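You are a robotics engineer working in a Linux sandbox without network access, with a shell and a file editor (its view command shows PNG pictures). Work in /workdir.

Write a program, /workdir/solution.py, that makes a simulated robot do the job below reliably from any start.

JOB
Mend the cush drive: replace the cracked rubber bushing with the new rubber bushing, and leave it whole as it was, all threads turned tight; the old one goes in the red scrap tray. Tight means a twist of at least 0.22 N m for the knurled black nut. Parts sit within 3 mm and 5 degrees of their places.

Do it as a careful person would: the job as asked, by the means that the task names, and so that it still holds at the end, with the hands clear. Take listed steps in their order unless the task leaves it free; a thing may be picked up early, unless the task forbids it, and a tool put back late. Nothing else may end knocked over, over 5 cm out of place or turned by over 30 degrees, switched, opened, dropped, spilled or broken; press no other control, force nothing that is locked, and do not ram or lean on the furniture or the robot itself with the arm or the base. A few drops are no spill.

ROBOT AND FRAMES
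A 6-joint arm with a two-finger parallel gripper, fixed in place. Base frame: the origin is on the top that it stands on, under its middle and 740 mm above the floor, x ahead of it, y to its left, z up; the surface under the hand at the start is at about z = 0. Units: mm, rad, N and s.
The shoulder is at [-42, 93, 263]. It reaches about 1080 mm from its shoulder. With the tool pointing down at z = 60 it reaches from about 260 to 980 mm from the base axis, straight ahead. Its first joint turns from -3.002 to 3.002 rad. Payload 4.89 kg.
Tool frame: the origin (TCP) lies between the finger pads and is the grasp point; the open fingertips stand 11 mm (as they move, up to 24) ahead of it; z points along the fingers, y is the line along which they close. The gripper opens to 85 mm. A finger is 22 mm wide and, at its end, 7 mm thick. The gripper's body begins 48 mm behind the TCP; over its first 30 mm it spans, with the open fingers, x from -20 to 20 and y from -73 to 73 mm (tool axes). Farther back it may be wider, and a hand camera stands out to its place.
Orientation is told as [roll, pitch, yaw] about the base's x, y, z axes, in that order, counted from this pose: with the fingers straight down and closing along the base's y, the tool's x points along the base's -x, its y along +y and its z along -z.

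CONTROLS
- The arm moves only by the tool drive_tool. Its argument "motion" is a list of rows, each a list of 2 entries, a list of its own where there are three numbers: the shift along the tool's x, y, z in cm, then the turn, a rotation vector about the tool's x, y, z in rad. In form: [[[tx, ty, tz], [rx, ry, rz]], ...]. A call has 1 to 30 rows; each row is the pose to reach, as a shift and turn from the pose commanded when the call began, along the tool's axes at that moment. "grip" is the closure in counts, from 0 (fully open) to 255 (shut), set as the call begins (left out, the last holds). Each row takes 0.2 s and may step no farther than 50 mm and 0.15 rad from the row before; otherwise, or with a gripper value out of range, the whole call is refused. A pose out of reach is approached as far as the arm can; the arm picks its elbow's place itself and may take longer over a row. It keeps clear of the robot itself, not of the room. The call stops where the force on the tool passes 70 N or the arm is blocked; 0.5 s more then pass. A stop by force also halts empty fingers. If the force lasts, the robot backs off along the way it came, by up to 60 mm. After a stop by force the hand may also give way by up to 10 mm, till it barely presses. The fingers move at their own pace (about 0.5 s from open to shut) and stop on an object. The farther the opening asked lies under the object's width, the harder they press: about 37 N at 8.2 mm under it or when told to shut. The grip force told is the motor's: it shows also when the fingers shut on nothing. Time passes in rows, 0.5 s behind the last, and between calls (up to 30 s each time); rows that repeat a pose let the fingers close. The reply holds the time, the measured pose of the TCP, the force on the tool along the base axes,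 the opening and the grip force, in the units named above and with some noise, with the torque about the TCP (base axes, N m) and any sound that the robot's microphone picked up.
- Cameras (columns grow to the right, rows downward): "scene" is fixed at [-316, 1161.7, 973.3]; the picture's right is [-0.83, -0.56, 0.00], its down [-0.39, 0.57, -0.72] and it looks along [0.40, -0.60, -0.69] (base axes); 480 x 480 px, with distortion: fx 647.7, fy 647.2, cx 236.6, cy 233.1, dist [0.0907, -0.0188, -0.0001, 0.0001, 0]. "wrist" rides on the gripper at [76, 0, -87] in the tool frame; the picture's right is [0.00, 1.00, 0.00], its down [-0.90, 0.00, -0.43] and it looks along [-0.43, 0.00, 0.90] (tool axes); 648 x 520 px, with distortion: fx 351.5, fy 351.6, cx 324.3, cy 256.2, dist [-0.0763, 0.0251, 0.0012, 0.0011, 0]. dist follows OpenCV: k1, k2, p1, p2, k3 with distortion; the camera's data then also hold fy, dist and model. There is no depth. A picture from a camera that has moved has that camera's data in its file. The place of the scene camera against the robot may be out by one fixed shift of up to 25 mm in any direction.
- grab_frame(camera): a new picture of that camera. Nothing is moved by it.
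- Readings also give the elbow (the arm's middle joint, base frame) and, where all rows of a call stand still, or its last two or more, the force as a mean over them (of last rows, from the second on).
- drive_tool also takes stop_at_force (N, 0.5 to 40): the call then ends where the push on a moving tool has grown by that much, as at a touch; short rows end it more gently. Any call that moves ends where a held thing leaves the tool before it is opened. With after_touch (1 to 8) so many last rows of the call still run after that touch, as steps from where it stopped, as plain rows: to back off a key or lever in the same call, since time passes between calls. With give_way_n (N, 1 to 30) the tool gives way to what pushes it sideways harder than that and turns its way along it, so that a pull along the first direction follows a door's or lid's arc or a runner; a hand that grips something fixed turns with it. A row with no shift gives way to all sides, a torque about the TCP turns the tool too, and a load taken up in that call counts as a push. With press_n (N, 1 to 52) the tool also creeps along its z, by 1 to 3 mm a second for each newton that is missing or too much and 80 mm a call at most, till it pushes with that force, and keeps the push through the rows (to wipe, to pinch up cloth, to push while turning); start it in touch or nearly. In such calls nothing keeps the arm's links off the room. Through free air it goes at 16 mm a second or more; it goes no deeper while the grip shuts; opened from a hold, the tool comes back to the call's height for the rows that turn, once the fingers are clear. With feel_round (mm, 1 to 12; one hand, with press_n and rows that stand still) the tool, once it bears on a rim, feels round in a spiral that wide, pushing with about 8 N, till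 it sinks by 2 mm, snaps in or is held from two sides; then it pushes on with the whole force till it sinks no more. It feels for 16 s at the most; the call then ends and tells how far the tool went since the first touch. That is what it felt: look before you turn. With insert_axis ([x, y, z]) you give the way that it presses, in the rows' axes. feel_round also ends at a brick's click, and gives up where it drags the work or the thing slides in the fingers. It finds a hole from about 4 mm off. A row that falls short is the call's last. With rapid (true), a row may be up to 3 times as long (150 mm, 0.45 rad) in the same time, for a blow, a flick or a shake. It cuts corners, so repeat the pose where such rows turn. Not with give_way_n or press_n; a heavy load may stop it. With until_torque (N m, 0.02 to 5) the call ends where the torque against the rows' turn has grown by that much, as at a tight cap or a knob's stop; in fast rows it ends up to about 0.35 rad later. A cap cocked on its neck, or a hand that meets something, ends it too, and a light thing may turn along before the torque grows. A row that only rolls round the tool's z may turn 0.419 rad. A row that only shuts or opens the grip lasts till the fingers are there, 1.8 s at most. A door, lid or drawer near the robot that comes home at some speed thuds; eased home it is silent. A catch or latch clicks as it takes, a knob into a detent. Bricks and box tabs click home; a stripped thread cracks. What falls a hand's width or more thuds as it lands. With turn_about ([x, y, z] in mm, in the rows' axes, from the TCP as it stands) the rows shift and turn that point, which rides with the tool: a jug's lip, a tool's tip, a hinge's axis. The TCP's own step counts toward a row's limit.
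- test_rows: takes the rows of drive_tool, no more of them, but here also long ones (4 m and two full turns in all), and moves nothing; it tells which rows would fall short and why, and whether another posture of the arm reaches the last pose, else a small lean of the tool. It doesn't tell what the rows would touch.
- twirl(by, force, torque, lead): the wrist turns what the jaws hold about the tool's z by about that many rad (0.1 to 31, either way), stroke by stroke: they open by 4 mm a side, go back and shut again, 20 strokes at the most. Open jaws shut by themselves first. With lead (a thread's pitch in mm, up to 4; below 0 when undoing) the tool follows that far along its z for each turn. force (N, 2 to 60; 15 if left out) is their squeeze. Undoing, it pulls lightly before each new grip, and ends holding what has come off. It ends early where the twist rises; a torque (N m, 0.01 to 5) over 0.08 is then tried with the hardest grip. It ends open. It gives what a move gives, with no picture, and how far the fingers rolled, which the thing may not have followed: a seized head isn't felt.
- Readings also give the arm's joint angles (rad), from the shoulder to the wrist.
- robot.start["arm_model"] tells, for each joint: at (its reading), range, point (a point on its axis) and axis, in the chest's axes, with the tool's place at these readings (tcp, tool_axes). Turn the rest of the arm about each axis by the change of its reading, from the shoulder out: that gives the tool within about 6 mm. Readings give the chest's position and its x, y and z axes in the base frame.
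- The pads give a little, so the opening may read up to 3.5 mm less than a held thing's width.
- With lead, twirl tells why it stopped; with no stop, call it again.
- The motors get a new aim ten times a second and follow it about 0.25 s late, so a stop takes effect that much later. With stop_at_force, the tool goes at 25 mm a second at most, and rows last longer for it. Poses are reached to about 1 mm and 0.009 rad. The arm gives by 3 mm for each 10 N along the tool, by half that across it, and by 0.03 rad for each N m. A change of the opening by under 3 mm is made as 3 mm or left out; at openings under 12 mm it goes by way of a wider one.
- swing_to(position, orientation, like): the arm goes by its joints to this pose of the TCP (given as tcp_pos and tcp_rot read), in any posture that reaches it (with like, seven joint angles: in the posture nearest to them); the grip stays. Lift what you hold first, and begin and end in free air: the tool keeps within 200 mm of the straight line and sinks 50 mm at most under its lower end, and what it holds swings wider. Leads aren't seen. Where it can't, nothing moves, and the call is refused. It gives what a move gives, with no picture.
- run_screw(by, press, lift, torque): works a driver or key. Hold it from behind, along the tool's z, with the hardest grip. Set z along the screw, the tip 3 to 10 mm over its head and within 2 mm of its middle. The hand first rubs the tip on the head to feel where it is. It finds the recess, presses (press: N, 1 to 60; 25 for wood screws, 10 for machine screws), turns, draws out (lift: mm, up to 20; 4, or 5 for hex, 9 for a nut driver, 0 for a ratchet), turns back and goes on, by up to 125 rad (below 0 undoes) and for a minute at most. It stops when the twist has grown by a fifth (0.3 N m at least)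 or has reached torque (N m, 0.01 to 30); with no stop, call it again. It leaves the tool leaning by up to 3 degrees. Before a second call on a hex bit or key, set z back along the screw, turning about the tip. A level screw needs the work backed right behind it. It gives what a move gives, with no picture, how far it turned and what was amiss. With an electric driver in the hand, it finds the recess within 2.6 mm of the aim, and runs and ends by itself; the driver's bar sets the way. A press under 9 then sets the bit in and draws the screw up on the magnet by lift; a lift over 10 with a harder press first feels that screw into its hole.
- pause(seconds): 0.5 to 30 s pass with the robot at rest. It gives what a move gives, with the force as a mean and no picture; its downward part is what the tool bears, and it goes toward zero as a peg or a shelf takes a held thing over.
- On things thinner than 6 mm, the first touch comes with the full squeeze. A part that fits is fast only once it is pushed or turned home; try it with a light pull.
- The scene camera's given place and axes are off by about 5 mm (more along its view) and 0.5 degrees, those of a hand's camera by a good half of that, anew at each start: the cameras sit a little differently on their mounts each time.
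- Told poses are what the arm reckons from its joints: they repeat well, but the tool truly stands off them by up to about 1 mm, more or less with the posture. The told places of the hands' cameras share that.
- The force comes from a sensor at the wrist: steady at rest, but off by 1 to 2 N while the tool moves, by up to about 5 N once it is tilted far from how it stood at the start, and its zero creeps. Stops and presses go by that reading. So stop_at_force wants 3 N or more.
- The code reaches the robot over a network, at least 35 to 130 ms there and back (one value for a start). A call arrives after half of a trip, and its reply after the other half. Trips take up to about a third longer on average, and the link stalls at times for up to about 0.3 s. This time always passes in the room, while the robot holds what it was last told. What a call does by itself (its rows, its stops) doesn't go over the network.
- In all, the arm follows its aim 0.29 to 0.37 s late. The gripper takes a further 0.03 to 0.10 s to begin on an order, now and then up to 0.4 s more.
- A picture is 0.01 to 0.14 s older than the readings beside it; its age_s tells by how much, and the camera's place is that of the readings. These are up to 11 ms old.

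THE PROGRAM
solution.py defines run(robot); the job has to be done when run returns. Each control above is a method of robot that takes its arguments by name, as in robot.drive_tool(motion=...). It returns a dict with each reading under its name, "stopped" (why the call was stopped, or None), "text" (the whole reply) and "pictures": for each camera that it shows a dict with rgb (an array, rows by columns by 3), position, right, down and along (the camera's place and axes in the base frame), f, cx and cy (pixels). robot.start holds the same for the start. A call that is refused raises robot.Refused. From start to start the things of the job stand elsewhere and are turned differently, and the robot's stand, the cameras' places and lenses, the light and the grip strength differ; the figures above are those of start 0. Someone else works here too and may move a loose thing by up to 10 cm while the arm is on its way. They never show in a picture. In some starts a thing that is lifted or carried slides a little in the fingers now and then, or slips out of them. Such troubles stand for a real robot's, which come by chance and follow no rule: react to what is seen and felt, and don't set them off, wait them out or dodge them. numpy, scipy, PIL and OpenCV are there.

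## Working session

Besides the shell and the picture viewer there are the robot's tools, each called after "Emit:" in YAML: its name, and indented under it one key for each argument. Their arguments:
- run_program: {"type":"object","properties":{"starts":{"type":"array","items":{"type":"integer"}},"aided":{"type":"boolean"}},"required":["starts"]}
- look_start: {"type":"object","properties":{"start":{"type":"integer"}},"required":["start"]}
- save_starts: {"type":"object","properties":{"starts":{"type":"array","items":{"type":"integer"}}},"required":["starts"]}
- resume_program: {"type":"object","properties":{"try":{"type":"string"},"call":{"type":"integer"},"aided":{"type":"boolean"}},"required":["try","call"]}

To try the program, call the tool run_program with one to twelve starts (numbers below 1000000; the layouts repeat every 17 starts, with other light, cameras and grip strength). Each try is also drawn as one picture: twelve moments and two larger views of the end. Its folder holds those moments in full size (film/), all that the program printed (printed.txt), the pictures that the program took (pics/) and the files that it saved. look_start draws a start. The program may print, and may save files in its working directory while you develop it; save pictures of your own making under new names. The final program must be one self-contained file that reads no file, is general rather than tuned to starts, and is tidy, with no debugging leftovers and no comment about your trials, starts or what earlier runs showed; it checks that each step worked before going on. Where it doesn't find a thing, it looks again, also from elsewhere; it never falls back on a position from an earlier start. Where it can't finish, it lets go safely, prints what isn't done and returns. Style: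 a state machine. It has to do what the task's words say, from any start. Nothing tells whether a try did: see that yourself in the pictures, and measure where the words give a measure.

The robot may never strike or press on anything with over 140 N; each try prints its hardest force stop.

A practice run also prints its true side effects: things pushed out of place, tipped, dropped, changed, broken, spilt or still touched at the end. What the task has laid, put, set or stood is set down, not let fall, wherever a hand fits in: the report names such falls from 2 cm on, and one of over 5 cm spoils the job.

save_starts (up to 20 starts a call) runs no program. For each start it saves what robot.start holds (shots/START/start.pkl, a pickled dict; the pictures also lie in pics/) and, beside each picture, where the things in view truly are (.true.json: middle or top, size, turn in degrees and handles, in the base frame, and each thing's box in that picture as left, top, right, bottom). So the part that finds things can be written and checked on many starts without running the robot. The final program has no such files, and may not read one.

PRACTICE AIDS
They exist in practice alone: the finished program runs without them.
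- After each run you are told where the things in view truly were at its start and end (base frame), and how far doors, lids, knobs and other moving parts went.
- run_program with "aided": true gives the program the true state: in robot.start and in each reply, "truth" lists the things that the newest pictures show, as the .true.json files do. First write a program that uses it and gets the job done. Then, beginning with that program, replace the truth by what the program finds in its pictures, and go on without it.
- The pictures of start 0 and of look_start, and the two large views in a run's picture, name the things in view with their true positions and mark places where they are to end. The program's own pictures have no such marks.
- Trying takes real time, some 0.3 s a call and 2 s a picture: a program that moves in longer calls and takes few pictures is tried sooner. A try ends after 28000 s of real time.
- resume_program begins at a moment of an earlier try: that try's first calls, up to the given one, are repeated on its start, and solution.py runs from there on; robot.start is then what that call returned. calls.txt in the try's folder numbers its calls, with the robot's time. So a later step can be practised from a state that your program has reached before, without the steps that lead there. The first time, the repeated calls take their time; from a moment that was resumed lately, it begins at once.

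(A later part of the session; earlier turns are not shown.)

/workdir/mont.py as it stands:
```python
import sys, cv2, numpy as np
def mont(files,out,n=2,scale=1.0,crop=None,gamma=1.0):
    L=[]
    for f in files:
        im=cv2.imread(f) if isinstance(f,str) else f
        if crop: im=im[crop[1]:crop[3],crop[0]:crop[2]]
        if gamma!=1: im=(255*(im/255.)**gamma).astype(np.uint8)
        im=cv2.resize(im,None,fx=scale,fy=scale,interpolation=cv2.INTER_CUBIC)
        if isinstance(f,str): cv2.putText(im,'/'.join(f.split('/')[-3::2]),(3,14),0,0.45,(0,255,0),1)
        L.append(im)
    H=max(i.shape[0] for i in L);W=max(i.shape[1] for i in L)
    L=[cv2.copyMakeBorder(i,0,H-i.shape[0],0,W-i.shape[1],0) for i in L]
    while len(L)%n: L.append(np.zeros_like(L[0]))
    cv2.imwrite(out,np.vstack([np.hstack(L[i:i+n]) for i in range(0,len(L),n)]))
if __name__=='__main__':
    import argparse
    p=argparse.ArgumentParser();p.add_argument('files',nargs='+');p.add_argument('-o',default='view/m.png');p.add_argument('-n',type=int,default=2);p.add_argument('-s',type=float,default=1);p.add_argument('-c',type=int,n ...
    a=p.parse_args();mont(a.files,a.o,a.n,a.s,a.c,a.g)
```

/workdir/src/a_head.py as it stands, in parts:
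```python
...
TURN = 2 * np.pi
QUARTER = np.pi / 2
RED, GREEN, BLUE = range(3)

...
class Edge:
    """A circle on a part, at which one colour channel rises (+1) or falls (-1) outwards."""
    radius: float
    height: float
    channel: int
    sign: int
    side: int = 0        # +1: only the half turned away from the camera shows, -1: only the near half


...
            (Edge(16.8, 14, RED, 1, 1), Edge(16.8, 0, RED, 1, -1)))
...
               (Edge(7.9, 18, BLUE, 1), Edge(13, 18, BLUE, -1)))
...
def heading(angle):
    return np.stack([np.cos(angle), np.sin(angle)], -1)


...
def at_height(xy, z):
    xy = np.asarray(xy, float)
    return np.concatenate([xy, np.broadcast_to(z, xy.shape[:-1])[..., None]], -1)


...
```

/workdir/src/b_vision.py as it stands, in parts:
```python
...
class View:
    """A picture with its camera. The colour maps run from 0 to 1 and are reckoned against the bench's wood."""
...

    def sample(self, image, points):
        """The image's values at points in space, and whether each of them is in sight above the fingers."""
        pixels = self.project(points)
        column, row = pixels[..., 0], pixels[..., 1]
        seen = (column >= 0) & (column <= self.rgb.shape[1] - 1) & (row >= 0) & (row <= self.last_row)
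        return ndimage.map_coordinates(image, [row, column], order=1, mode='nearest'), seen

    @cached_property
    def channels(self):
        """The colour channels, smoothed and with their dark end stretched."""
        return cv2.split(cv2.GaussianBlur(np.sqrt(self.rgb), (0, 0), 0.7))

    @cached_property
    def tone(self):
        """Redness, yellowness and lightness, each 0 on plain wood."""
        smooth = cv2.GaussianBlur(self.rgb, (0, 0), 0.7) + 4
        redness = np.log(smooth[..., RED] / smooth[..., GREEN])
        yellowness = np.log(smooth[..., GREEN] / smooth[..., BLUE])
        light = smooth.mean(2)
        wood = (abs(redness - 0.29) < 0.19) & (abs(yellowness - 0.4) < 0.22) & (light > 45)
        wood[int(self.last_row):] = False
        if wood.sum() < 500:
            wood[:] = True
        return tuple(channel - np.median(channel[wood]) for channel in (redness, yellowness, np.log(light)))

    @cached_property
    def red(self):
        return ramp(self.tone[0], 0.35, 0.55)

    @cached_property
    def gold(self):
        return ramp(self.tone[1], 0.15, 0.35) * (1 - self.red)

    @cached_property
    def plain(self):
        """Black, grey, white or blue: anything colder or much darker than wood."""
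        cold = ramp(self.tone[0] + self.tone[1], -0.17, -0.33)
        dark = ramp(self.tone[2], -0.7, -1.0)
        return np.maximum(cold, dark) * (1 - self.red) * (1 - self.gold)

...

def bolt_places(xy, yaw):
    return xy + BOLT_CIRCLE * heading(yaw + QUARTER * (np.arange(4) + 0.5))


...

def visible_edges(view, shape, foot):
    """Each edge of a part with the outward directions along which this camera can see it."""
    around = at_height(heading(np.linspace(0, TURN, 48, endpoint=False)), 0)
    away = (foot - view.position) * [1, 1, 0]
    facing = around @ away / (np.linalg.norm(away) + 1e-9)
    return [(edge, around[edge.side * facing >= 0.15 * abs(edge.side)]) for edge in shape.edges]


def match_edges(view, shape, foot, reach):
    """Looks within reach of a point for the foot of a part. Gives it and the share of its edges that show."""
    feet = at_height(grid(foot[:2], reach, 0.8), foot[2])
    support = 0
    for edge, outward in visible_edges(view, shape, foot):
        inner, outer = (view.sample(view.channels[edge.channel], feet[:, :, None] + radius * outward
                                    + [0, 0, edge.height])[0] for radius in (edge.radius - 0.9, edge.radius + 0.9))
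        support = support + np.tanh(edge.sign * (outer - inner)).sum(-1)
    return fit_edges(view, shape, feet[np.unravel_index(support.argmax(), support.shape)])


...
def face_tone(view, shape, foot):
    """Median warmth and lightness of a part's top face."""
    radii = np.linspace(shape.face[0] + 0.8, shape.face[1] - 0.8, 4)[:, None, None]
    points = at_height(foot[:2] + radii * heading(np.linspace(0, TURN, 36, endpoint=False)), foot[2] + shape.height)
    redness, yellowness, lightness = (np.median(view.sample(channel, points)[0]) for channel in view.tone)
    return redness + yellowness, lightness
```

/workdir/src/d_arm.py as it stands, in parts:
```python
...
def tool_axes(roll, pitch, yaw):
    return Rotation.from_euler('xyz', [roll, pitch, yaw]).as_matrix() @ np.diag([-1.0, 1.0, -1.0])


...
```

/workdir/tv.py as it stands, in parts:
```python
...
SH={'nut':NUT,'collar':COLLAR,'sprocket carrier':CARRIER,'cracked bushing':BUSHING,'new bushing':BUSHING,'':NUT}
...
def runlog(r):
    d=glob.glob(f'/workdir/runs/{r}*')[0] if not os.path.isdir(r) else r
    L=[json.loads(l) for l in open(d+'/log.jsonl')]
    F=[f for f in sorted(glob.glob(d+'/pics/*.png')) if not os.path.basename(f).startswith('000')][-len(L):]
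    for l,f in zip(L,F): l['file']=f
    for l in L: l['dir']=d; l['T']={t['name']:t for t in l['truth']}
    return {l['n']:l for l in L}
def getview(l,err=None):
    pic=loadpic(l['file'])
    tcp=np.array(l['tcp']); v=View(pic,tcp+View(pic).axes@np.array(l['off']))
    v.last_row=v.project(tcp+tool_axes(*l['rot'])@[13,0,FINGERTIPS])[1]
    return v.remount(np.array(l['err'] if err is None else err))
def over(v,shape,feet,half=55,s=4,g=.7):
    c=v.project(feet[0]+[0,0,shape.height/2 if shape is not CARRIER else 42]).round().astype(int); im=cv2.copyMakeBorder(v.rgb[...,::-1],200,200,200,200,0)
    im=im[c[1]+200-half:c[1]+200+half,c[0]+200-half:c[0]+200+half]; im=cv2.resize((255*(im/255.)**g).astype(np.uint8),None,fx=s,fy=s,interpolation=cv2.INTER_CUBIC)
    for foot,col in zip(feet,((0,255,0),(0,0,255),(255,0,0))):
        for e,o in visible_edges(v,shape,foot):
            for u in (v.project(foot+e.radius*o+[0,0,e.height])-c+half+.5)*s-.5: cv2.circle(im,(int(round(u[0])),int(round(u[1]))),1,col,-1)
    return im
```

View /workdir/view/a.png

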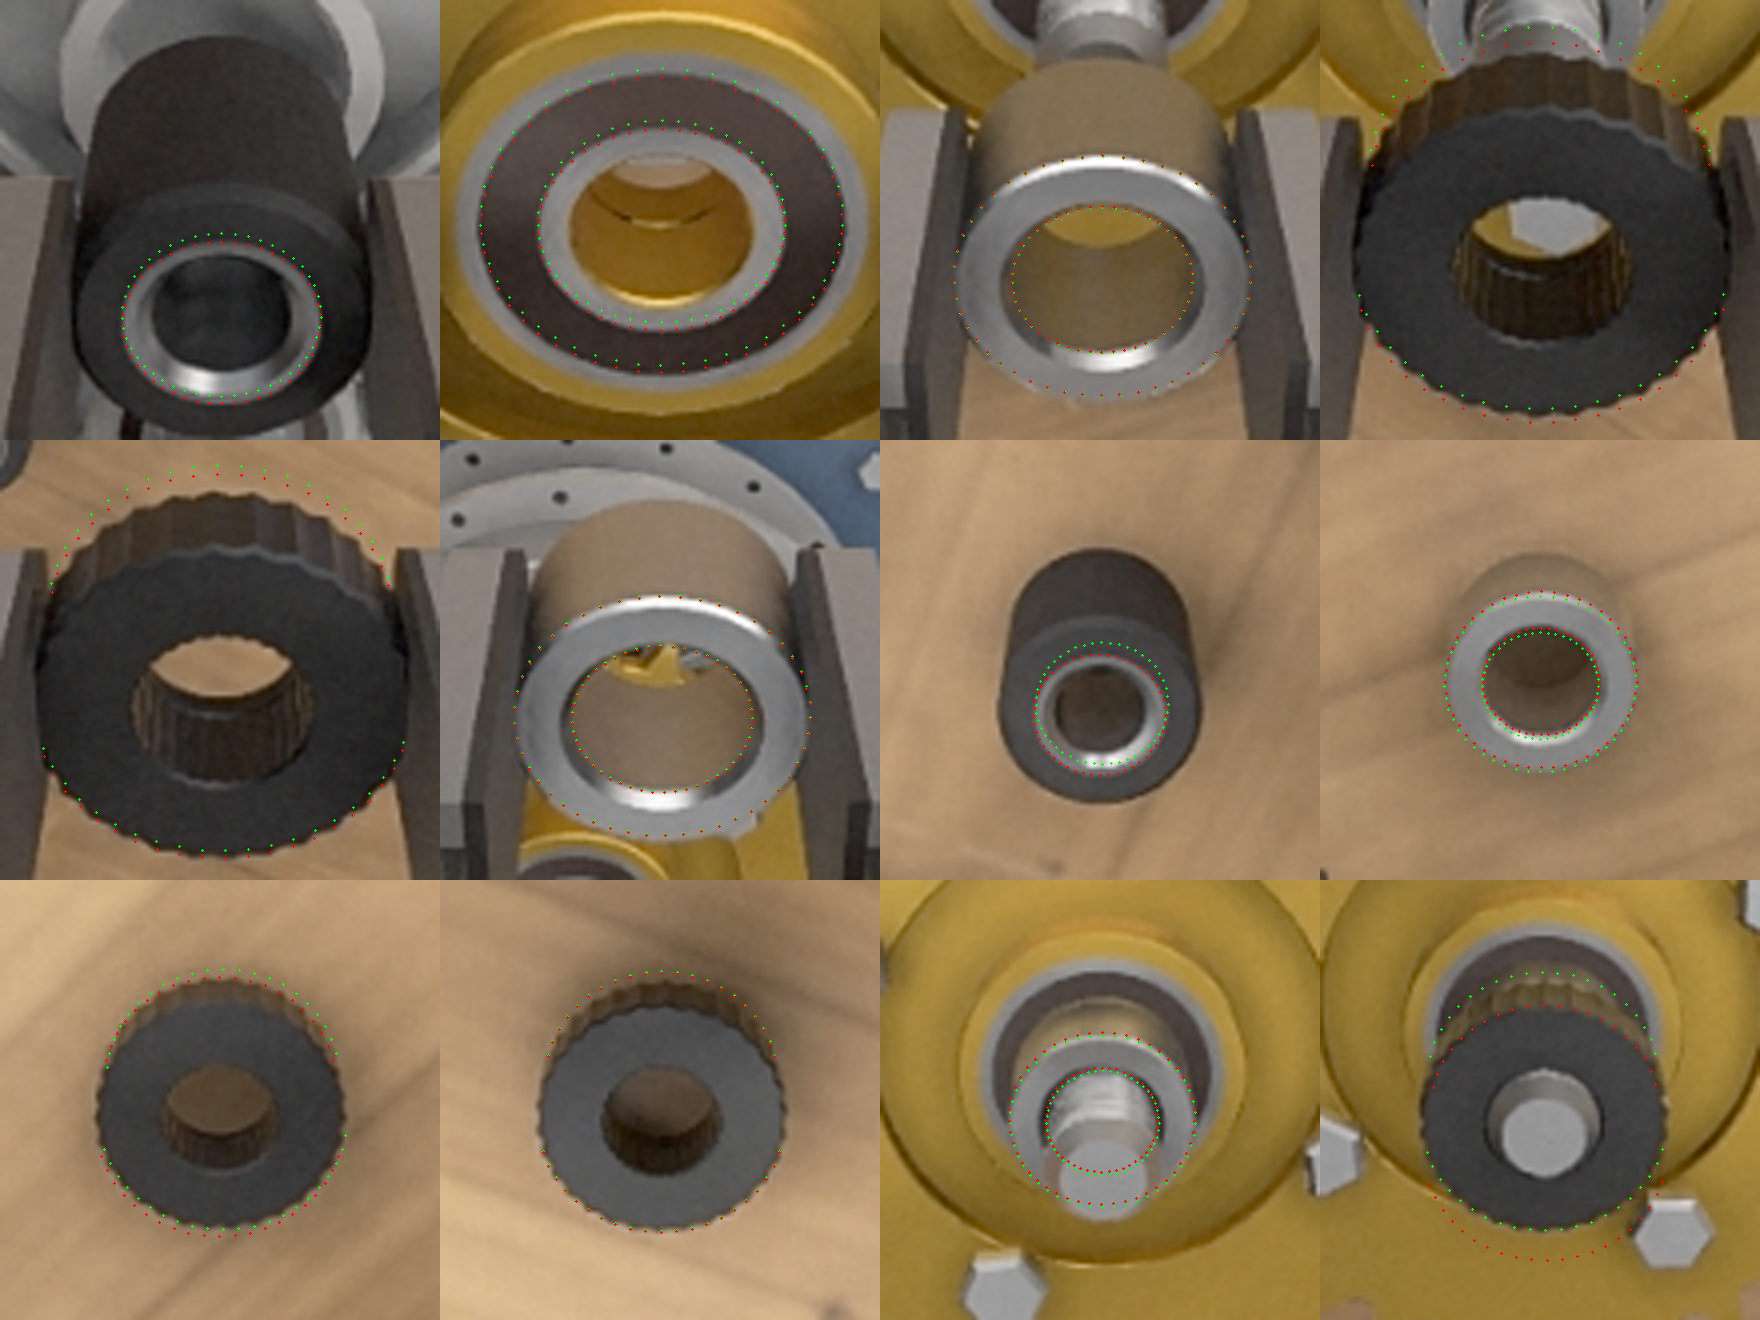

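```bash
cd /workdir && python3 - <<'E'
p='src/a_head.py'; s=open(p).read()
s=s.replace("RED, GREEN, BLUE = range(3)","LIGHT, WARMTH = range(2)")
s=s.replace("    side: int = 0        # +1: only the half turned away from the camera shows, -1: only the near half\n","")
s=s.replace("at which one colour channel rises","at which the picture's light or warmth rises")
s=s.replace("(Edge(16.8, 14, RED, 1, 1), Edge(16.8, 0, RED, 1, -1))","(Edge(8.3, 14, WARMTH, -1), Edge(16.6, 14, WARMTH, 1))")
s=s.replace("(Edge(7.9, 18, BLUE, 1), Edge(13, 18, BLUE, -1))","(Edge(8.2, 18, WARMTH, -1), Edge(12.9, 18, WARMTH, 1))")
s=s.replace("BLUE","LIGHT")
open(p,'w').write(s)
p='src/b_vision.py'; s=open(p).read()
a=s.index("    @cached_property\n    def channels"); b=s.index("    @cached_property\n    def red")
s=s[:a]+'''    @cached_property
    def smooth(self):
        return cv2.GaussianBlur(self.rgb, (0, 0), 0.7) + 4

    @cached_property
    def wood_colour(self):
        red, green, blue = self.smooth[:int(self.last_row):2, ::2].reshape(-1, 3).T
        wood = (abs(np.log(red / green) - 0.29) < 0.19) & (abs(np.log(green / blue) - 0.4) < 0.22) & (green > 45)
        if wood.sum() < 200:
            wood[:] = True
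        return np.median(green[wood]) * np.array([np.median((red / green)[wood]), 1, np.median((blue / green)[wood])])

    @cached_property
    def tone(self):
        """Redness, yellowness and lightness, each 0 on plain wood."""
        red, green, blue = np.log(self.smooth / self.wood_colour).transpose(2, 0, 1)
        return red - green, green - blue, np.log(self.smooth.sum(2) / self.wood_colour.sum())

    @cached_property
    def channels(self):
        """LIGHT and WARMTH, scaled so that a clear edge is a step of 1 or more in either."""
        red, _, blue = (self.smooth / self.wood_colour).transpose(2, 0, 1)
        return 9 * np.sqrt(blue), 10 * (red - 0.56 * blue)

'''+s[b:]
a=s.index("def visible_edges"); b=s.index("def match_edges")
s=s[:a]+s[b:]
s=s.replace("for edge, outward in visible_edges(view, shape, foot):","for edge in shape.edges:").replace("outward","OUTWARD")
s=s.replace("def bolt_places","OUTWARD = at_height(heading(np.linspace(0, TURN, 48, endpoint=False)), 0)\n\n\ndef bolt_places")
open(p,'w').write(s)
s=open('tv.py').read()
s=s.replace("for e,o in visible_edges(v,shape,foot):","for e,o in [(e,OUTWARD) for e in shape.edges]:")
s+='''
def radii(v,sh,foot):
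    out=[]
    for e in sh.edges:
        r=np.arange(e.radius-2,e.radius+2,.1); p=np.array([v.sample(v.channels[e.channel],foot+x*OUTWARD+[0,0,e.height])[0] for x in r])
        d=e.sign*(p[4:]-p[:-4]); out.append(round(float(np.median(r[2:-2][d.argmax(0)])),2))
    return out
'''
open('tv.py','w').write(s)
E
cat > /tmp/t4.py <<'E'
import sys; sys.path.insert(0,'/workdir')
from tv import *
L=runlog('016'); I=[]
for n in (105,124,138,159,46,59,98,132,146,152,143,192):
    l=L[n]; v=getview(l); sh=SH[l['part']]; tcp=np.array(l['tcp'])
    if l['state'] in('FIT','PARK') and n!=143: f=tcp-[0,0,l['hang']]
    elif n in(143,192): f=at_height(l['axle'],sh.seat)
    else: f=at_height(tcp[:2],0)
    q,share=match_edges(v,sh,f,9); print(n,l['part'],((q-f)@tool_axes(*l['rot']))[:2],round(share,2),q,radii(v,sh,q),np.array(face_tone(v,sh,q)))
    w=View.__new__(View); w.__dict__=dict(v.__dict__); w.rgb=np.repeat(np.clip(v.channels[1]*35+50,0,255)[...,None],3,2).astype(np.float32)
    if sh in (NUT,COLLAR): I.append(over(w,sh,[q],s=3,g=1))
mont(I,'view/a.png',5)
E
python3 /tmp/t4.py
```

```text
105 new bushing [-0.9   0.02] 0.94 [ 629.65 -173.98   80.7 ] [9.1] [-0.56 -1.68]
124 sprocket carrier [-0.91  0.02] 1.0 [ 599.98 -144.09  129.7 ] [11.34, 16.75] [ 0.73 -0.62]
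138 collar [ 0.1  -0.18] 0.64 [ 600.63 -145.16  152.1 ] [8.0, 13.1] [-0.62 -0.3 ]
159 nut [-0.99  0.08] 0.43 [ 599.68 -144.71  152.3 ] [7.95, 16.9] [-0.57 -1.6 ]
46 nut [-0.99  0.06] 0.4 [ 446.97 -228.36  214.3 ] [8.1, 16.95] [-0.58 -1.67]
59 collar [-0.07 -0.04] 0.58 [ 599.53 -297.52  212.3 ] [8.0, 13.0] [-0.64 -0.28]
98 new bushing [-1.69 -0.32] 0.88 [ 462.99 -138.57    0.  ] [8.9] [-0.58 -1.07]
132 collar [0.5 0.1] 1.0 [ 599.12 -297.03    0.  ] [7.9, 13.0] [-0.63 -0.2 ]
146 nut [ 0.08 -0.42] 0.84 [ 447.64 -228.95    0.  ] [7.85, 16.7] [-0.62 -1.28]
152 nut [-0.   -0.03] 0.95 [ 447.68 -228.91    0.  ] [7.9, 16.7] [-0.63 -0.71]
143 collar [-0.12 -0.12] 0.39 [ 600.17 -145.01   99.  ] [8.7, 13.2] [-0.63 -0.32]
192  [-0.1  -0.18] 0.49 [ 600.17 -144.94  117.  ] [7.5, 16.8] [-0.61 -1.25]
```

View /workdir/view/a.png

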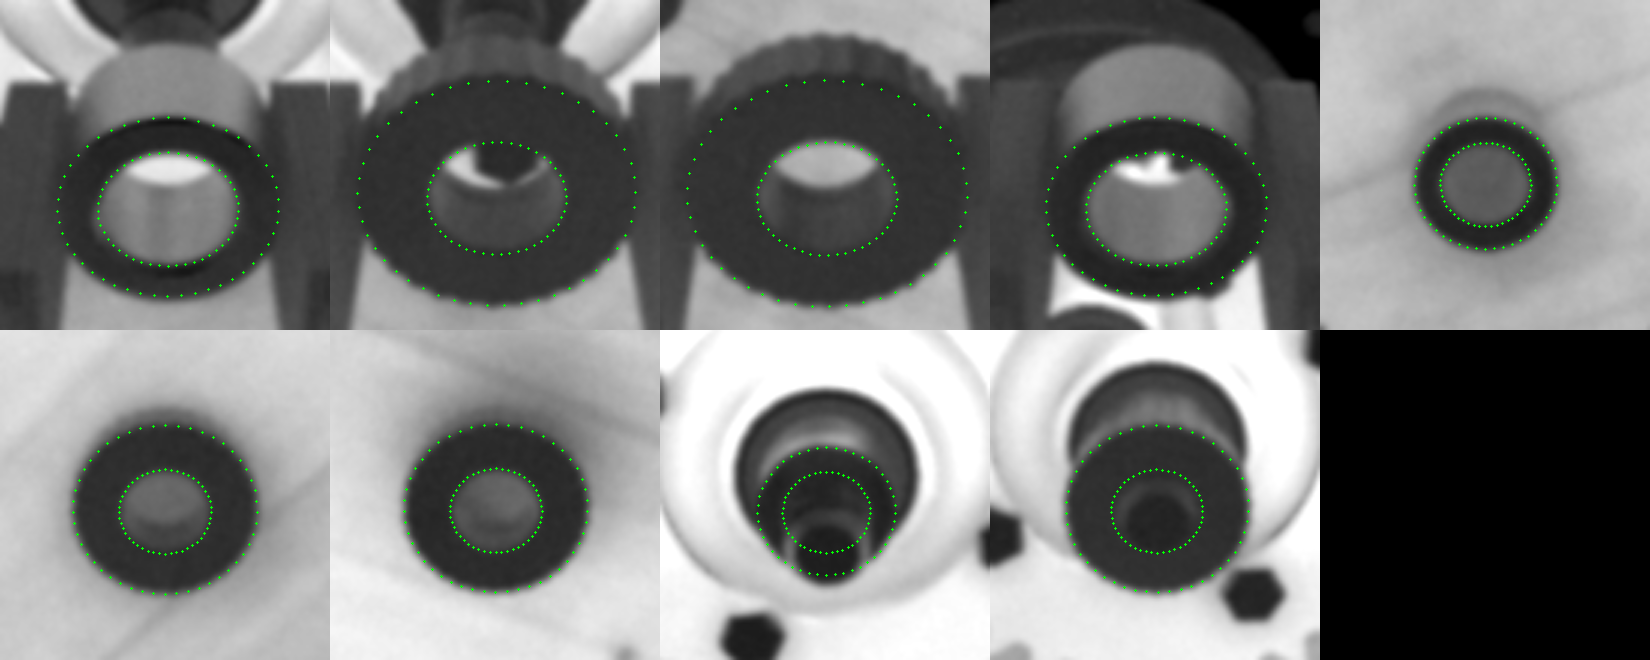

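```bash
cd /workdir && ls && wc -l src/*.py && cat src/a_head.py src/b_vision.py
```

```text
dev.py
exp.py
explib.py
mk.py
mont.py
pics
runs
shots
solution.py
src
start0
tv.py
view
vis0.py
  109 src/a_head.py
  249 src/b_vision.py
   72 src/c_bench.py
  149 src/d_arm.py
  463 src/e_job.py
    4 src/z_tail.py
 1046 total
"""Mends the cush drive: swaps its cracked rubber bushing for the new one and builds it up again.

The program is a state machine (class Job). It finds the drive, trues the hand camera on the carrier's bolts,
and then works through a list of moves, each of which takes one part from where it is to where it has to go.
Lengths are in mm and angles in rad, in the robot's base frame; the bench top is z = 0.
"""
from collections import Counter
from dataclasses import dataclass
from enum import Enum, auto
from functools import cached_property

import cv2
import numpy as np
from scipy import ndimage
from scipy.optimize import least_squares
from scipy.spatial.transform import Rotation

TURN = 2 * np.pi
QUARTER = np.pi / 2
LIGHT, WARMTH = range(2)

# The drive
AXLE_TOP = 136.0
DRIVE_RADIUS = 82.0
BOLT_CIRCLE = 42.43      # radius on which the carrier's bolts, its pins and the bushings lie
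BOLT_HEIGHT = 39.4       # middle of a bolt's head over the carrier's foot
DISC_HEIGHT = 37.0       # the sprocket's face over the carrier's foot
PITCH = 1.5
TIGHT = 0.22             # N m, asked for
TIGHTEN_TO = 0.36        # N m, aimed at

# The hand
FINGERTIPS = 24.0        # how far they stand ahead of the TCP
GIVE = 0.3               # mm that the arm yields along the tool for each N
STROKE = 5.6             # roll of one stroke on the nut
PASSING_HEIGHT = AXLE_TOP + 24
SURVEY_HEIGHT = 340.0


@dataclass(frozen=True)
class Edge:
    """A circle on a part, at which the picture's light or warmth rises (+1) or falls (-1) outwards."""
    radius: float
    height: float
    channel: int
    sign: int


@dataclass(frozen=True)
class Shape:
    """A round part. Heights count from its foot."""
    radius: float        # outermost
    width: float         # where the fingers take it
    height: float
    grip: float          # height of the TCP in the grasp
    seat: float          # z of its foot in the drive
    entry: float         # z of its foot where it first meets the drive
    face: tuple          # radii between which its top face is of one colour
    edges: tuple


NUT = Shape(17, 33.5, 14, 25, 117, AXLE_TOP, (9, 16),
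            (Edge(8.3, 14, WARMTH, -1), Edge(16.6, 14, WARMTH, 1)))
COLLAR = Shape(13, 26, 18, 26.5, 99, AXLE_TOP, (8.5, 12.5),
               (Edge(8.2, 18, WARMTH, -1), Edge(12.9, 18, WARMTH, 1)))
CARRIER = Shape(69, 44, 42, 56.5, 57, 114, (24, 59),
                (Edge(11.24, 42.5, LIGHT, -1), Edge(16.45, 42.5, LIGHT, 1)))
BUSHING = Shape(14, 27.5, 32, 45, 45, 65, (9.5, 13.5), (Edge(9, 32, LIGHT, -1),))


class Trouble(Exception):
    """A step did not work out."""


class Slipped(Trouble):
    """The part has left the fingers."""


def ramp(value, low, high):
    return np.clip((value - low) / (high - low), 0, 1)


def wrap(angle, period=TURN):
    return (angle + period / 2) % period - period / 2


def heading(angle):
    return np.stack([np.cos(angle), np.sin(angle)], -1)


def distance(a, b):
    return np.linalg.norm(np.asarray(a) - b, axis=-1)


def at_height(xy, z):
    xy = np.asarray(xy, float)
    return np.concatenate([xy, np.broadcast_to(z, xy.shape[:-1])[..., None]], -1)


def grid(centre, reach, step):
    """Square field of xy places round a centre."""
    line = np.arange(-round(reach / step), round(reach / step) + 1) * step
    return np.stack(np.meshgrid(line, line, indexing='ij'), -1) + np.asarray(centre, float)


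def ring_kernel(inner, outer, step):
    radius = distance(grid((0, 0), outer + step, step), 0)
    return (ramp(radius, inner - step / 2, inner + step / 2) * ramp(radius, outer + step / 2, outer - step / 2)
            ).astype(np.float32)


# ---------------------------------------------------------------------------------------------------- seeing

class View:
    """A picture with its camera. The colour maps run from 0 to 1 and are reckoned against the bench's wood."""

    def __init__(self, picture, position=None, last_row=None):
        self.rgb = np.asarray(picture['rgb'], np.float32)
        self.focal = np.array([picture['f'], picture.get('fy', picture['f'])])
        self.centre = np.array([picture['cx'], picture['cy']])
        self.distortion = np.asarray(picture.get('dist', np.zeros(5)), float)
        axes = np.column_stack([picture['right'], picture['down'], picture['along']])
        self.axes = self.told_axes = Rotation.from_matrix(axes).as_matrix()
        self.position = self.told_position = np.array(picture['position'] if position is None else position, float)
        self.last_row = self.rgb.shape[0] - 1 if last_row is None else last_row

    def remount(self, error):
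        """Corrects the camera's place by a shift and a turn, both in its own axes."""
        self.position = self.told_position + self.told_axes @ error[:3]
        self.axes = self.told_axes @ Rotation.from_rotvec(error[3:]).as_matrix()
        return self

    def project(self, points):
        local = (np.asarray(points, float) - self.position) @ self.axes
        depth = np.maximum(local[..., 2], 1e-3)
        x, y = np.clip(local[..., 0] / depth, -1.5, 1.5), np.clip(local[..., 1] / depth, -1.5, 1.5)
        k1, k2, p1, p2, k3 = self.distortion
        r2 = x * x + y * y
        gain = 1 + r2 * (k1 + r2 * (k2 + r2 * k3))
        bent = [x * gain + 2 * p1 * x * y + p2 * (r2 + 2 * x * x), y * gain + 2 * p2 * x * y + p1 * (r2 + 2 * y * y)]
        return np.stack(bent, -1) * self.focal + self.centre

    def sample(self, image, points):
        """The image's values at points in space, and whether each of them is in sight above the fingers."""
        pixels = self.project(points)
        column, row = pixels[..., 0], pixels[..., 1]
        seen = (column >= 0) & (column <= self.rgb.shape[1] - 1) & (row >= 0) & (row <= self.last_row)
        return ndimage.map_coordinates(image, [row, column], order=1, mode='nearest'), seen

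    @cached_property
    def smooth(self):
        return cv2.GaussianBlur(self.rgb, (0, 0), 0.7) + 4

    @cached_property
    def wood_colour(self):
        red, green, blue = self.smooth[:int(self.last_row):2, ::2].reshape(-1, 3).T
        wood = (abs(np.log(red / green) - 0.29) < 0.19) & (abs(np.log(green / blue) - 0.4) < 0.22) & (green > 45)
        if wood.sum() < 200:
            wood[:] = True
        return np.median(green[wood]) * np.array([np.median((red / green)[wood]), 1, np.median((blue / green)[wood])])

    @cached_property
    def tone(self):
        """Redness, yellowness and lightness, each 0 on plain wood."""
        red, green, blue = np.log(self.smooth / self.wood_colour).transpose(2, 0, 1)
        return red - green, green - blue, np.log(self.smooth.sum(2) / self.wood_colour.sum())

    @cached_property
    def channels(self):
        """LIGHT and WARMTH, scaled so that a clear edge is a step of 1 or more in either."""
        red, _, blue = (self.smooth / self.wood_colour).transpose(2, 0, 1)
        return 9 * np.sqrt(blue), 10 * (red - 0.56 * blue)

    @cached_property
    def red(self):
        return ramp(self.tone[0], 0.35, 0.55)

    @cached_property
    def gold(self):
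        return ramp(self.tone[1], 0.15, 0.35) * (1 - self.red)

    @cached_property
    def plain(self):
        """Black, grey, white or blue: anything colder or much darker than wood."""
        cold = ramp(self.tone[0] + self.tone[1], -0.17, -0.33)
        dark = ramp(self.tone[2], -0.7, -1.0)
        return np.maximum(cold, dark) * (1 - self.red) * (1 - self.gold)

    @cached_property
    def wood(self):
        return (1 - self.red) * (1 - self.gold) * (1 - self.plain)


def ring_mean(views, colour, places, z, radii):
    """For each place of a grid, the mean of a colour on a level ring round it, and how much of the ring shows."""
    step = places[1, 0, 0] - places[0, 0, 0]
    total = count = 0
    for view in views:
        values, seen = view.sample(getattr(view, colour), at_height(places, z))
        total, count = total + values * seen, count + seen
    kernel = ring_kernel(*radii, step)
    kernel /= kernel.sum()
    mean, shown = (cv2.filter2D(field.astype(np.float32), -1, kernel, borderType=cv2.BORDER_CONSTANT)
                   for field in (total / np.maximum(count, 1), count > 0))
    return mean / np.maximum(shown, 0.05), shown


def peaks(score, places, least, apart, most=4):
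    """The places of the highest scores, best first."""
    score, found = score.copy(), []
    while len(found) < most and score.max() >= least:
        found.append(places[np.unravel_index(score.argmax(), score.shape)])
        score[distance(places, found[-1]) < apart] = -1
    return found


def sprocket_places(view, centre, reach, foot, step=3.0):
    """Places where a gold disc of the sprocket's size shows."""
    places = grid(centre, reach + 90, step)
    inside, shown = ring_mean([view], 'gold', places, foot + DISC_HEIGHT, CARRIER.face)
    outside, _ = ring_mean([view], 'gold', places, foot + DISC_HEIGHT, (70, 88))
    return peaks((inside - outside) * ramp(shown, 0.2, 0.7), places, 0.45, 80)


OUTWARD = at_height(heading(np.linspace(0, TURN, 48, endpoint=False)), 0)


def bolt_places(xy, yaw):
    return xy + BOLT_CIRCLE * heading(yaw + QUARTER * (np.arange(4) + 0.5))


def find_bolts(view, xy, foot):
    """The carrier's yaw (within a quarter turn) and the points in space of those bolt heads that show."""
    z = foot + BOLT_HEIGHT
    yaws = np.linspace(0, QUARTER, 45, endpoint=False)
    heads = np.array([bolt_places(xy, yaw) for yaw in yaws])[:, :, None, None] + grid((0, 0), 5, 2.5)
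    gold, seen = view.sample(view.gold, at_height(heads, z))
    yaw = yaws[((1 - gold) * seen).sum((1, 2, 3)).argmax()]
    bolts = {}
    for index, place in enumerate(bolt_places(xy, yaw)):
        for reach in (13, 11, 11):
            patch = grid(place, 15, 0.4)
            yellowness, seen = view.sample(view.tone[1], at_height(patch, z))
            radius = distance(patch, place)
            head, round_it = np.percentile(yellowness[radius < 7], 25), np.median(yellowness[abs(radius - 13) < 2])
            weight = ramp(yellowness, 0.4 * head + 0.6 * round_it, 0.6 * head + 0.4 * round_it - 1e-6)
            weight *= radius < reach
            if round_it - head < 0.25 or not seen[radius < 9].all():
                break
            place = np.tensordot(weight, patch, 2) / weight.sum()
        else:
            if 90 < weight.sum() * 0.4 ** 2 < 260:
                bolts[index] = at_height(place, z)
    return yaw, bolts


def carrier_pose(view, xy, foot):
    """The carrier's middle and its yaw within a quarter turn, from its bolts; None if too few of them show."""
    yaw, bolts = find_bolts(view, xy, foot)
    if len(bolts) < 3:
        return None
    heads = np.array(list(bolts.values()))[:, :2]
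    fit = least_squares(lambda pose: (bolt_places(pose[:2], pose[2])[list(bolts)] - heads).ravel(), [*xy, yaw])
    return (fit.x[:2], fit.x[2]) if abs(fit.fun).max() < 1.5 else None


def true_camera(sightings, xy, yaw):
    """Fits the hand camera's mounting error and the drive's place to bolt heads seen from several sides.

    A sighting is a view, the bolt's number and its pixel. Gives the error, xy, yaw and the miss in pixels.
    """
    spread = np.array([3, 3, 3, 0.006, 0.006, 0.006])

    def misses(values):
        bolts = at_height(bolt_places(values[6:8], values[8]), CARRIER.seat + BOLT_HEIGHT)
        pixels = [view.remount(values[:6]).project(bolts[index]) - pixel for view, index, pixel in sightings]
        return np.concatenate(pixels + [0.3 * values[:6] / spread])

    fit = least_squares(misses, np.r_[np.zeros(6), xy, yaw], loss='soft_l1', f_scale=0.4,
                        x_scale=np.r_[spread, 3, 3, 0.02])
    return fit.x[:6], fit.x[6:8], fit.x[8], np.median(abs(fit.fun))


def match_edges(view, shape, foot, reach):
    """Looks within reach of a point for the foot of a part. Gives it and the share of its edges that show."""
    feet = at_height(grid(foot[:2], reach, 0.8), foot[2])
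    support = 0
    for edge in shape.edges:
        inner, outer = (view.sample(view.channels[edge.channel], feet[:, :, None] + radius * OUTWARD
                                    + [0, 0, edge.height])[0] for radius in (edge.radius - 0.9, edge.radius + 0.9))
        support = support + np.tanh(edge.sign * (outer - inner)).sum(-1)
    return fit_edges(view, shape, feet[np.unravel_index(support.argmax(), support.shape)])


def fit_edges(view, shape, foot):
    """Moves a part's foot sideways till its edges lie on the steepest slopes in the picture."""
    for reach in (3.0, 2.0):
        steps = np.arange(-reach - 0.5, reach + 0.6, 0.25)
        between = steps[2:-2]
        found = []
        for edge in shape.edges:
            offset = edge.radius * OUTWARD + [0, 0, edge.height]
            pixel = view.project(foot + offset)
            along = view.project(foot + offset + 0.1 * np.cross([0, 0, 1], OUTWARD)) - pixel
            normal = along[:, ::-1] * [-1, 1] / distance(along, 0)[:, None]
            line = pixel[:, None] + steps[:, None] * normal[:, None]
            profile = ndimage.map_coordinates(view.channels[edge.channel], [line[..., 1], line[..., 0]], order=1,
                                              mode='nearest')
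            slope = edge.sign * (profile[:, 4:] - profile[:, :-4])
            steepest = slope.max(1)
            weight = np.maximum(slope - 0.75 * steepest[:, None], 0)
            weight *= abs(between - between[slope.argmax(1), None]) < 1.6
            target = pixel + normal * (weight @ between / (weight.sum(1) + 1e-9))[:, None]
            found.append((offset, normal, target, steepest > 0.25))
        offsets, normals, targets, clear = map(np.concatenate, zip(*found))
        if clear.sum() < 8:
            return foot, 0.0
        fit = least_squares(lambda move: ((view.project(foot + [*move, 0] + offsets) - targets) * normals).sum(1)[clear],
                            [0, 0], loss='cauchy', f_scale=0.6)
        foot = foot + [*fit.x, 0]
    return foot, np.sum(abs(fit.fun) < 1.2) / len(clear)


def small_parts(view, shape, centre, reach):
    """Places where a nut, collar or bushing of this shape stands on the bench, the surest first."""
    places = grid(centre, reach + 30, 2.0)
    face, shown = ring_mean([view], 'plain', places, shape.height, shape.face)
    wood, _ = ring_mean([view], 'wood', places, shape.height, (shape.radius + 4, shape.radius + 16))
    score = face * wood * (shown > 0.95) * (distance(places, centre) < reach)
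    found = []
    for place in peaks(score, places, 0.25, 22, most=8):
        fits = {other: match_edges(view, other, at_height(place, 0), 18) for other in (NUT, COLLAR, BUSHING)}
        foot, share = fits[shape]
        dark = face_tone(view, shape, foot)[1] < -0.3
        if share > 0.6 and share == max(fit[1] for fit in fits.values()) and (dark or shape is not BUSHING):
            found.append((share, foot[:2]))
    return [xy for _, xy in sorted(found, key=lambda item: -item[0])]


def find_tray(views, centre, reach):
    """The middle of the largest red patch of a tray's size, or None."""
    step = 3.0
    places = grid(centre, reach, step)
    red, shown = ring_mean(views, 'red', places, 20, (0, step))
    labels, count = ndimage.label(ndimage.binary_fill_holes((red > 0.5) & (shown > 0.5)))
    if not count:
        return None
    patch = places[labels == np.bincount(labels[labels > 0]).argmax()]
    middle, sides, _ = cv2.minAreaRect(patch.astype(np.float32))
    return np.array(middle) if min(sides) > 80 and max(sides) < 190 else None


def face_tone(view, shape, foot):
    """Median warmth and lightness of a part's top face."""
    radii = np.linspace(shape.face[0] + 0.8, shape.face[1] - 0.8, 4)[:, None, None]
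    points = at_height(foot[:2] + radii * heading(np.linspace(0, TURN, 36, endpoint=False)), foot[2] + shape.height)
    redness, yellowness, lightness = (np.median(view.sample(channel, points)[0]) for channel in view.tone)
    return redness + yellowness, lightness
```

```bash
cd /workdir && cat src/c_bench.py src/d_arm.py
```

```text
class Bench:
    """A map of the bare wood round the drive."""
    STEP = 4.0

    def __init__(self, drive, views):
        self.drive = drive
        self.places = grid(drive, 480, self.STEP)
        self.bare = np.zeros(self.places.shape[:2], bool)
        seen, red = self.bare.copy(), self.bare.copy()
        for view in views:
            wood, shown = self.wood_in(view)
            self.bare |= wood & shown
            seen |= shown
            red |= (view.sample(view.red, at_height(self.places, 0))[0] > 0.5) & shown
        covered = ndimage.binary_closing(seen & ~self.bare, iterations=2)
        covered &= (distance(self.places, drive) > DRIVE_RADIUS + 20) & ~ndimage.binary_dilation(red, iterations=3)
        covered = ndimage.binary_fill_holes(covered)
        cores = self.room_in(covered) > 42
        self.from_large = self.room_in(~cores) - 42 if cores.any() else np.full(cores.shape, np.inf)

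    def room_in(self, area):
        return ndimage.distance_transform_edt(area) * self.STEP

    def wood_in(self, view):
        """Where a view shows wood, and where it shows the bench top at all."""
        points = at_height(self.places, 0)
        wood, shown = view.sample(cv2.GaussianBlur(view.wood, (0, 0), 1.5), points)
        for z in (0, 50, 100):
            passing = points + (view.position - points) * z / view.position[2]
            shown &= distance(passing[..., :2], self.drive) > DRIVE_RADIUS
        return wood > 0.45, shown

    def update(self, view):
        wood, shown = self.wood_in(view)
        self.bare[shown] = wood[shown]

    def lookup(self, field, xy):
        cell = (np.asarray(xy, float) - self.places[0, 0]) / self.STEP
        return ndimage.map_coordinates(field.astype(float), np.atleast_2d(cell).T, order=1, mode='nearest')

    def may_hold_part(self, xy):
        """Whether a thing seen here can be a loose part, and not a piece of the drive or a print on the leaflet."""
        return distance(xy, self.drive) > DRIVE_RADIUS + 5 and self.lookup(self.from_large, xy)[0] > 8

    def room(self, taken):
        """Distance from each place to the nearest thing; taken lists further round things as (xy, radius)."""
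        room = self.room_in(np.pad(self.bare, 1))[1:-1, 1:-1]
        for xy, radius in taken:
            room = np.minimum(room, distance(self.places, xy) - radius)
        return room

    def best_spot(self, radius, taken, reachable):
        """A place to set a part down: with room round it, near the drive and away from large things."""
        spare = self.room(taken) - radius
        score = (np.minimum(spare, 45) + 0.3 * np.minimum(self.from_large, 200)
                 - 0.25 * distance(self.places, self.drive))
        score[(spare < 14) | ~reachable(self.places)] = -np.inf
        if np.isinf(score.max()):
            raise Trouble('there is no free place on the bench')
        return self.places[np.unravel_index(score.argmax(), score.shape)]

    def hand_room(self, xy, yaw, opening, taken):
        """The least gap that fingers, knuckles and camera keep when the hand is down at xy."""
        across = heading(yaw + QUARTER) * [[1], [-1]]
        fingers, knuckles = xy + across * (opening / 2 + 4), xy + across * (opening / 2 + 22)
        camera = xy - 76 * heading(yaw)
        gaps = [distance(fingers, other) - radius - 12 for other, radius in taken]
        gaps += [distance(knuckles, self.drive) - DRIVE_RADIUS - 12, self.lookup(self.from_large, knuckles) - 5,
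                 [distance(camera, self.drive) - DRIVE_RADIUS - 15], self.lookup(self.from_large, camera) + 10]
        return np.concatenate(gaps)


# ---------------------------------------------------------------------------------------------------- moving

def tool_axes(roll, pitch, yaw):
    return Rotation.from_euler('xyz', [roll, pitch, yaw]).as_matrix() @ np.diag([-1.0, 1.0, -1.0])


class Arm:
    """Drives the tool with its fingers pointing down. Rows count from the commanded pose, so it tracks that."""

    def __init__(self, robot):
        self.robot = robot
        self.reply = robot.start
        self.aim, self.aim_axes = self.position, self.axes
        self.held_width = None
        model = robot.start['arm_model']
        self.pivot = np.array(model['point'][0][:2])
        self.sideways = (np.array(model['tcp'][:2]) - self.pivot) @ model['axis'][1][:2]
        self.wrist_range = model['range'][-1][1] - 0.15
        camera = View(robot.start['pictures']['wrist'])
        self.camera_offset = (camera.position - self.position) @ camera.axes
        self.camera_error = np.zeros(6)

    @property
    def position(self):
        return np.array(self.reply['tcp_pos'], float)

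    @property
    def axes(self):
        return tool_axes(*self.reply['tcp_rot'])

    @property
    def yaw(self):
        return self.reply['tcp_rot'][2]

    @property
    def wrist(self):
        return self.reply['joint angles'][-1]

    @property
    def force(self):
        return np.array(self.reply.get('mean force', self.reply['contact_force']), float)

    def reaches(self, xy):
        return abs(distance(xy, self.pivot) - 570) < 270

    def bearing(self, xy):
        """The first joint's angle with the tool over xy."""
        x, y = xy[:2] - self.pivot
        return np.arctan2(y, x) - np.arcsin(self.sideways / np.hypot(x, y))

    def wrist_for(self, xy, yaw):
        """The wrist's angle that gives the tool this yaw over xy."""
        return wrap(self.wrist + self.bearing(xy) - self.bearing(self.position) - (yaw - self.yaw))

    def yaw_for(self, xy, wrist):
        return self.wrist_for(xy, 0.0) - wrist

    def look(self):
        picture = self.robot.grab_frame(camera='wrist')['pictures']['wrist']
        view = View(picture, self.position + View(picture).axes @ self.camera_offset)
        view.last_row = view.project(self.position + self.axes @ [13, 0, FINGERTIPS])[1]
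        return view.remount(self.camera_error)

    def drive(self, rows, **options):
        """Runs rows of (shift, turn) in the tool's axes. Tells whether the stop that was asked for ended them."""
        motion = [[[float(mm) / 10 for mm in shift], [float(angle) for angle in turn]] for shift, turn in rows]
        self.reply = self.robot.drive_tool(motion=motion, **options)
        stop, short = self.reply['stopped'], 'out of reach' in self.reply['text']
        way = self.aim_axes @ rows[-1][0]
        if stop and 'stop_at_force' in options and 'asked' in stop and not np.any(rows[-1][1]):
            self.aim = self.aim + way * ((self.position - self.aim) @ way) / (way @ way)
        elif stop or short or 'feel_round' in options:
            self.aim, self.aim_axes = self.position, self.axes
        else:
            self.aim = self.aim + way
            self.aim_axes = self.aim_axes @ Rotation.from_rotvec(rows[-1][1]).as_matrix()
        if 'press_n' in options:
            self.aim[2] = self.position[2] - GIVE * self.force[2]
        if self.held_width and self.reply['width'] < self.held_width - 6:
            self.held_width = None
            raise Slipped('the part slipped out of the fingers')
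        if short or stop and 'asked' not in stop and 'press_n' not in options:
            raise Trouble(stop or 'a pose was out of reach')
        return bool(stop)

    def move(self, *points, turn=0.0, free=True, **options):
        """Goes straight from point to point, turning the tool's yaw evenly on the way and setting it upright."""
        path = [self.aim]
        for point in points:
            count = int(np.ceil(max(distance(point, path[-1]) / 48, abs(turn) / 0.13 / len(points), 1)))
            path += list(np.linspace(path[-1], point, count + 1)[1:])
        yaws = self.yaw + np.linspace(0, turn, len(path))
        rows = [((point - self.aim) @ self.aim_axes,
                 Rotation.from_matrix(self.aim_axes.T @ tool_axes(0, 0, yaw)).as_rotvec())
                for point, yaw in zip(path[1:], yaws[1:])]
        stopped = self.drive(rows + rows[-1:], **options)
        if free:
            lag = Rotation.from_matrix(self.axes @ self.aim_axes.T).as_rotvec()
            self.aim = self.aim + 0.2 * (self.position - self.aim)
            self.aim_axes = Rotation.from_rotvec(0.3 * lag).as_matrix() @ self.aim_axes
        return stopped

    def roll(self, angle, rise=0.0, step=0.41, hold=0, **options):
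        """Turns the wrist (clockwise from above if positive) while rising along the tool's own axis."""
        count = int(np.ceil(max(abs(angle) / step, abs(rise) / 48, 1)))
        parts = np.linspace(0, 1, count + 1)[0 if 'grip' in options else 1:]
        rows = [([0, 0, -rise * part], [0, 0, angle * part]) for part in parts]
        return self.drive(rows + rows[-1:] * hold, **options)

    def rise_to(self, z):
        if self.position[2] < z - 2:
            self.roll(0, z - self.aim[2], hold=1)

    def go(self, xy, z, yaw, clear=0.0):
        """Goes up to the clear height, across and down; of a yaw beyond the wrist's range it takes the nearest."""
        top = max(clear, z)
        wrist = np.clip(self.wrist_for(xy, yaw), -self.wrist_range, self.wrist_range)
        turn = self.wrist + wrap(self.bearing(xy) - self.bearing(self.position)) - wrist
        self.rise_to(top)
        if abs(turn) > 0.6:
            rolled = np.clip(self.wrist - turn, -self.wrist_range, self.wrist_range) - self.wrist
            if distance(self.aim[:2], xy) < 2 and z >= clear and abs(self.aim[2] - z) < 2:
                self.roll(rolled, hold=1)
                return
            self.roll(rolled)
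            turn += rolled
        points = [at_height(xy, top)] + [at_height(xy, top), at_height(xy, z)] * bool(top > z + 1)
        self.move(*points, turn=turn)

    def feel(self, length, force, gently=0.0):
        """Goes down (or up, by a negative length) till a touch, and slowly over the last stretch."""
        slow = min(gently, abs(length))
        stops = np.sign(length) * np.r_[np.linspace(0, abs(length) - slow, int((abs(length) - slow) / 48) + 2)[1:],
                                        np.linspace(abs(length) - slow, abs(length), int(slow / 2) + 1)[1:]]
        down = np.array([0, 0, -1.0]) @ self.aim_axes
        return self.drive([(down * stop, np.zeros(3)) for stop in stops], stop_at_force=force)

    def open_to(self, width, roll=0.0, rise=0.0):
        self.held_width = None
        self.roll(roll, rise, grip=int(np.clip((85.2 - width) * 3, 0, 255)))

    def shut_on(self, width):
        """Shuts the fingers and tells whether a thing of this width is between them."""
        self.roll(0, grip=255)
        if abs(self.reply['width'] - width) < 3.5:
            self.held_width = width
        return self.held_width is not None
```

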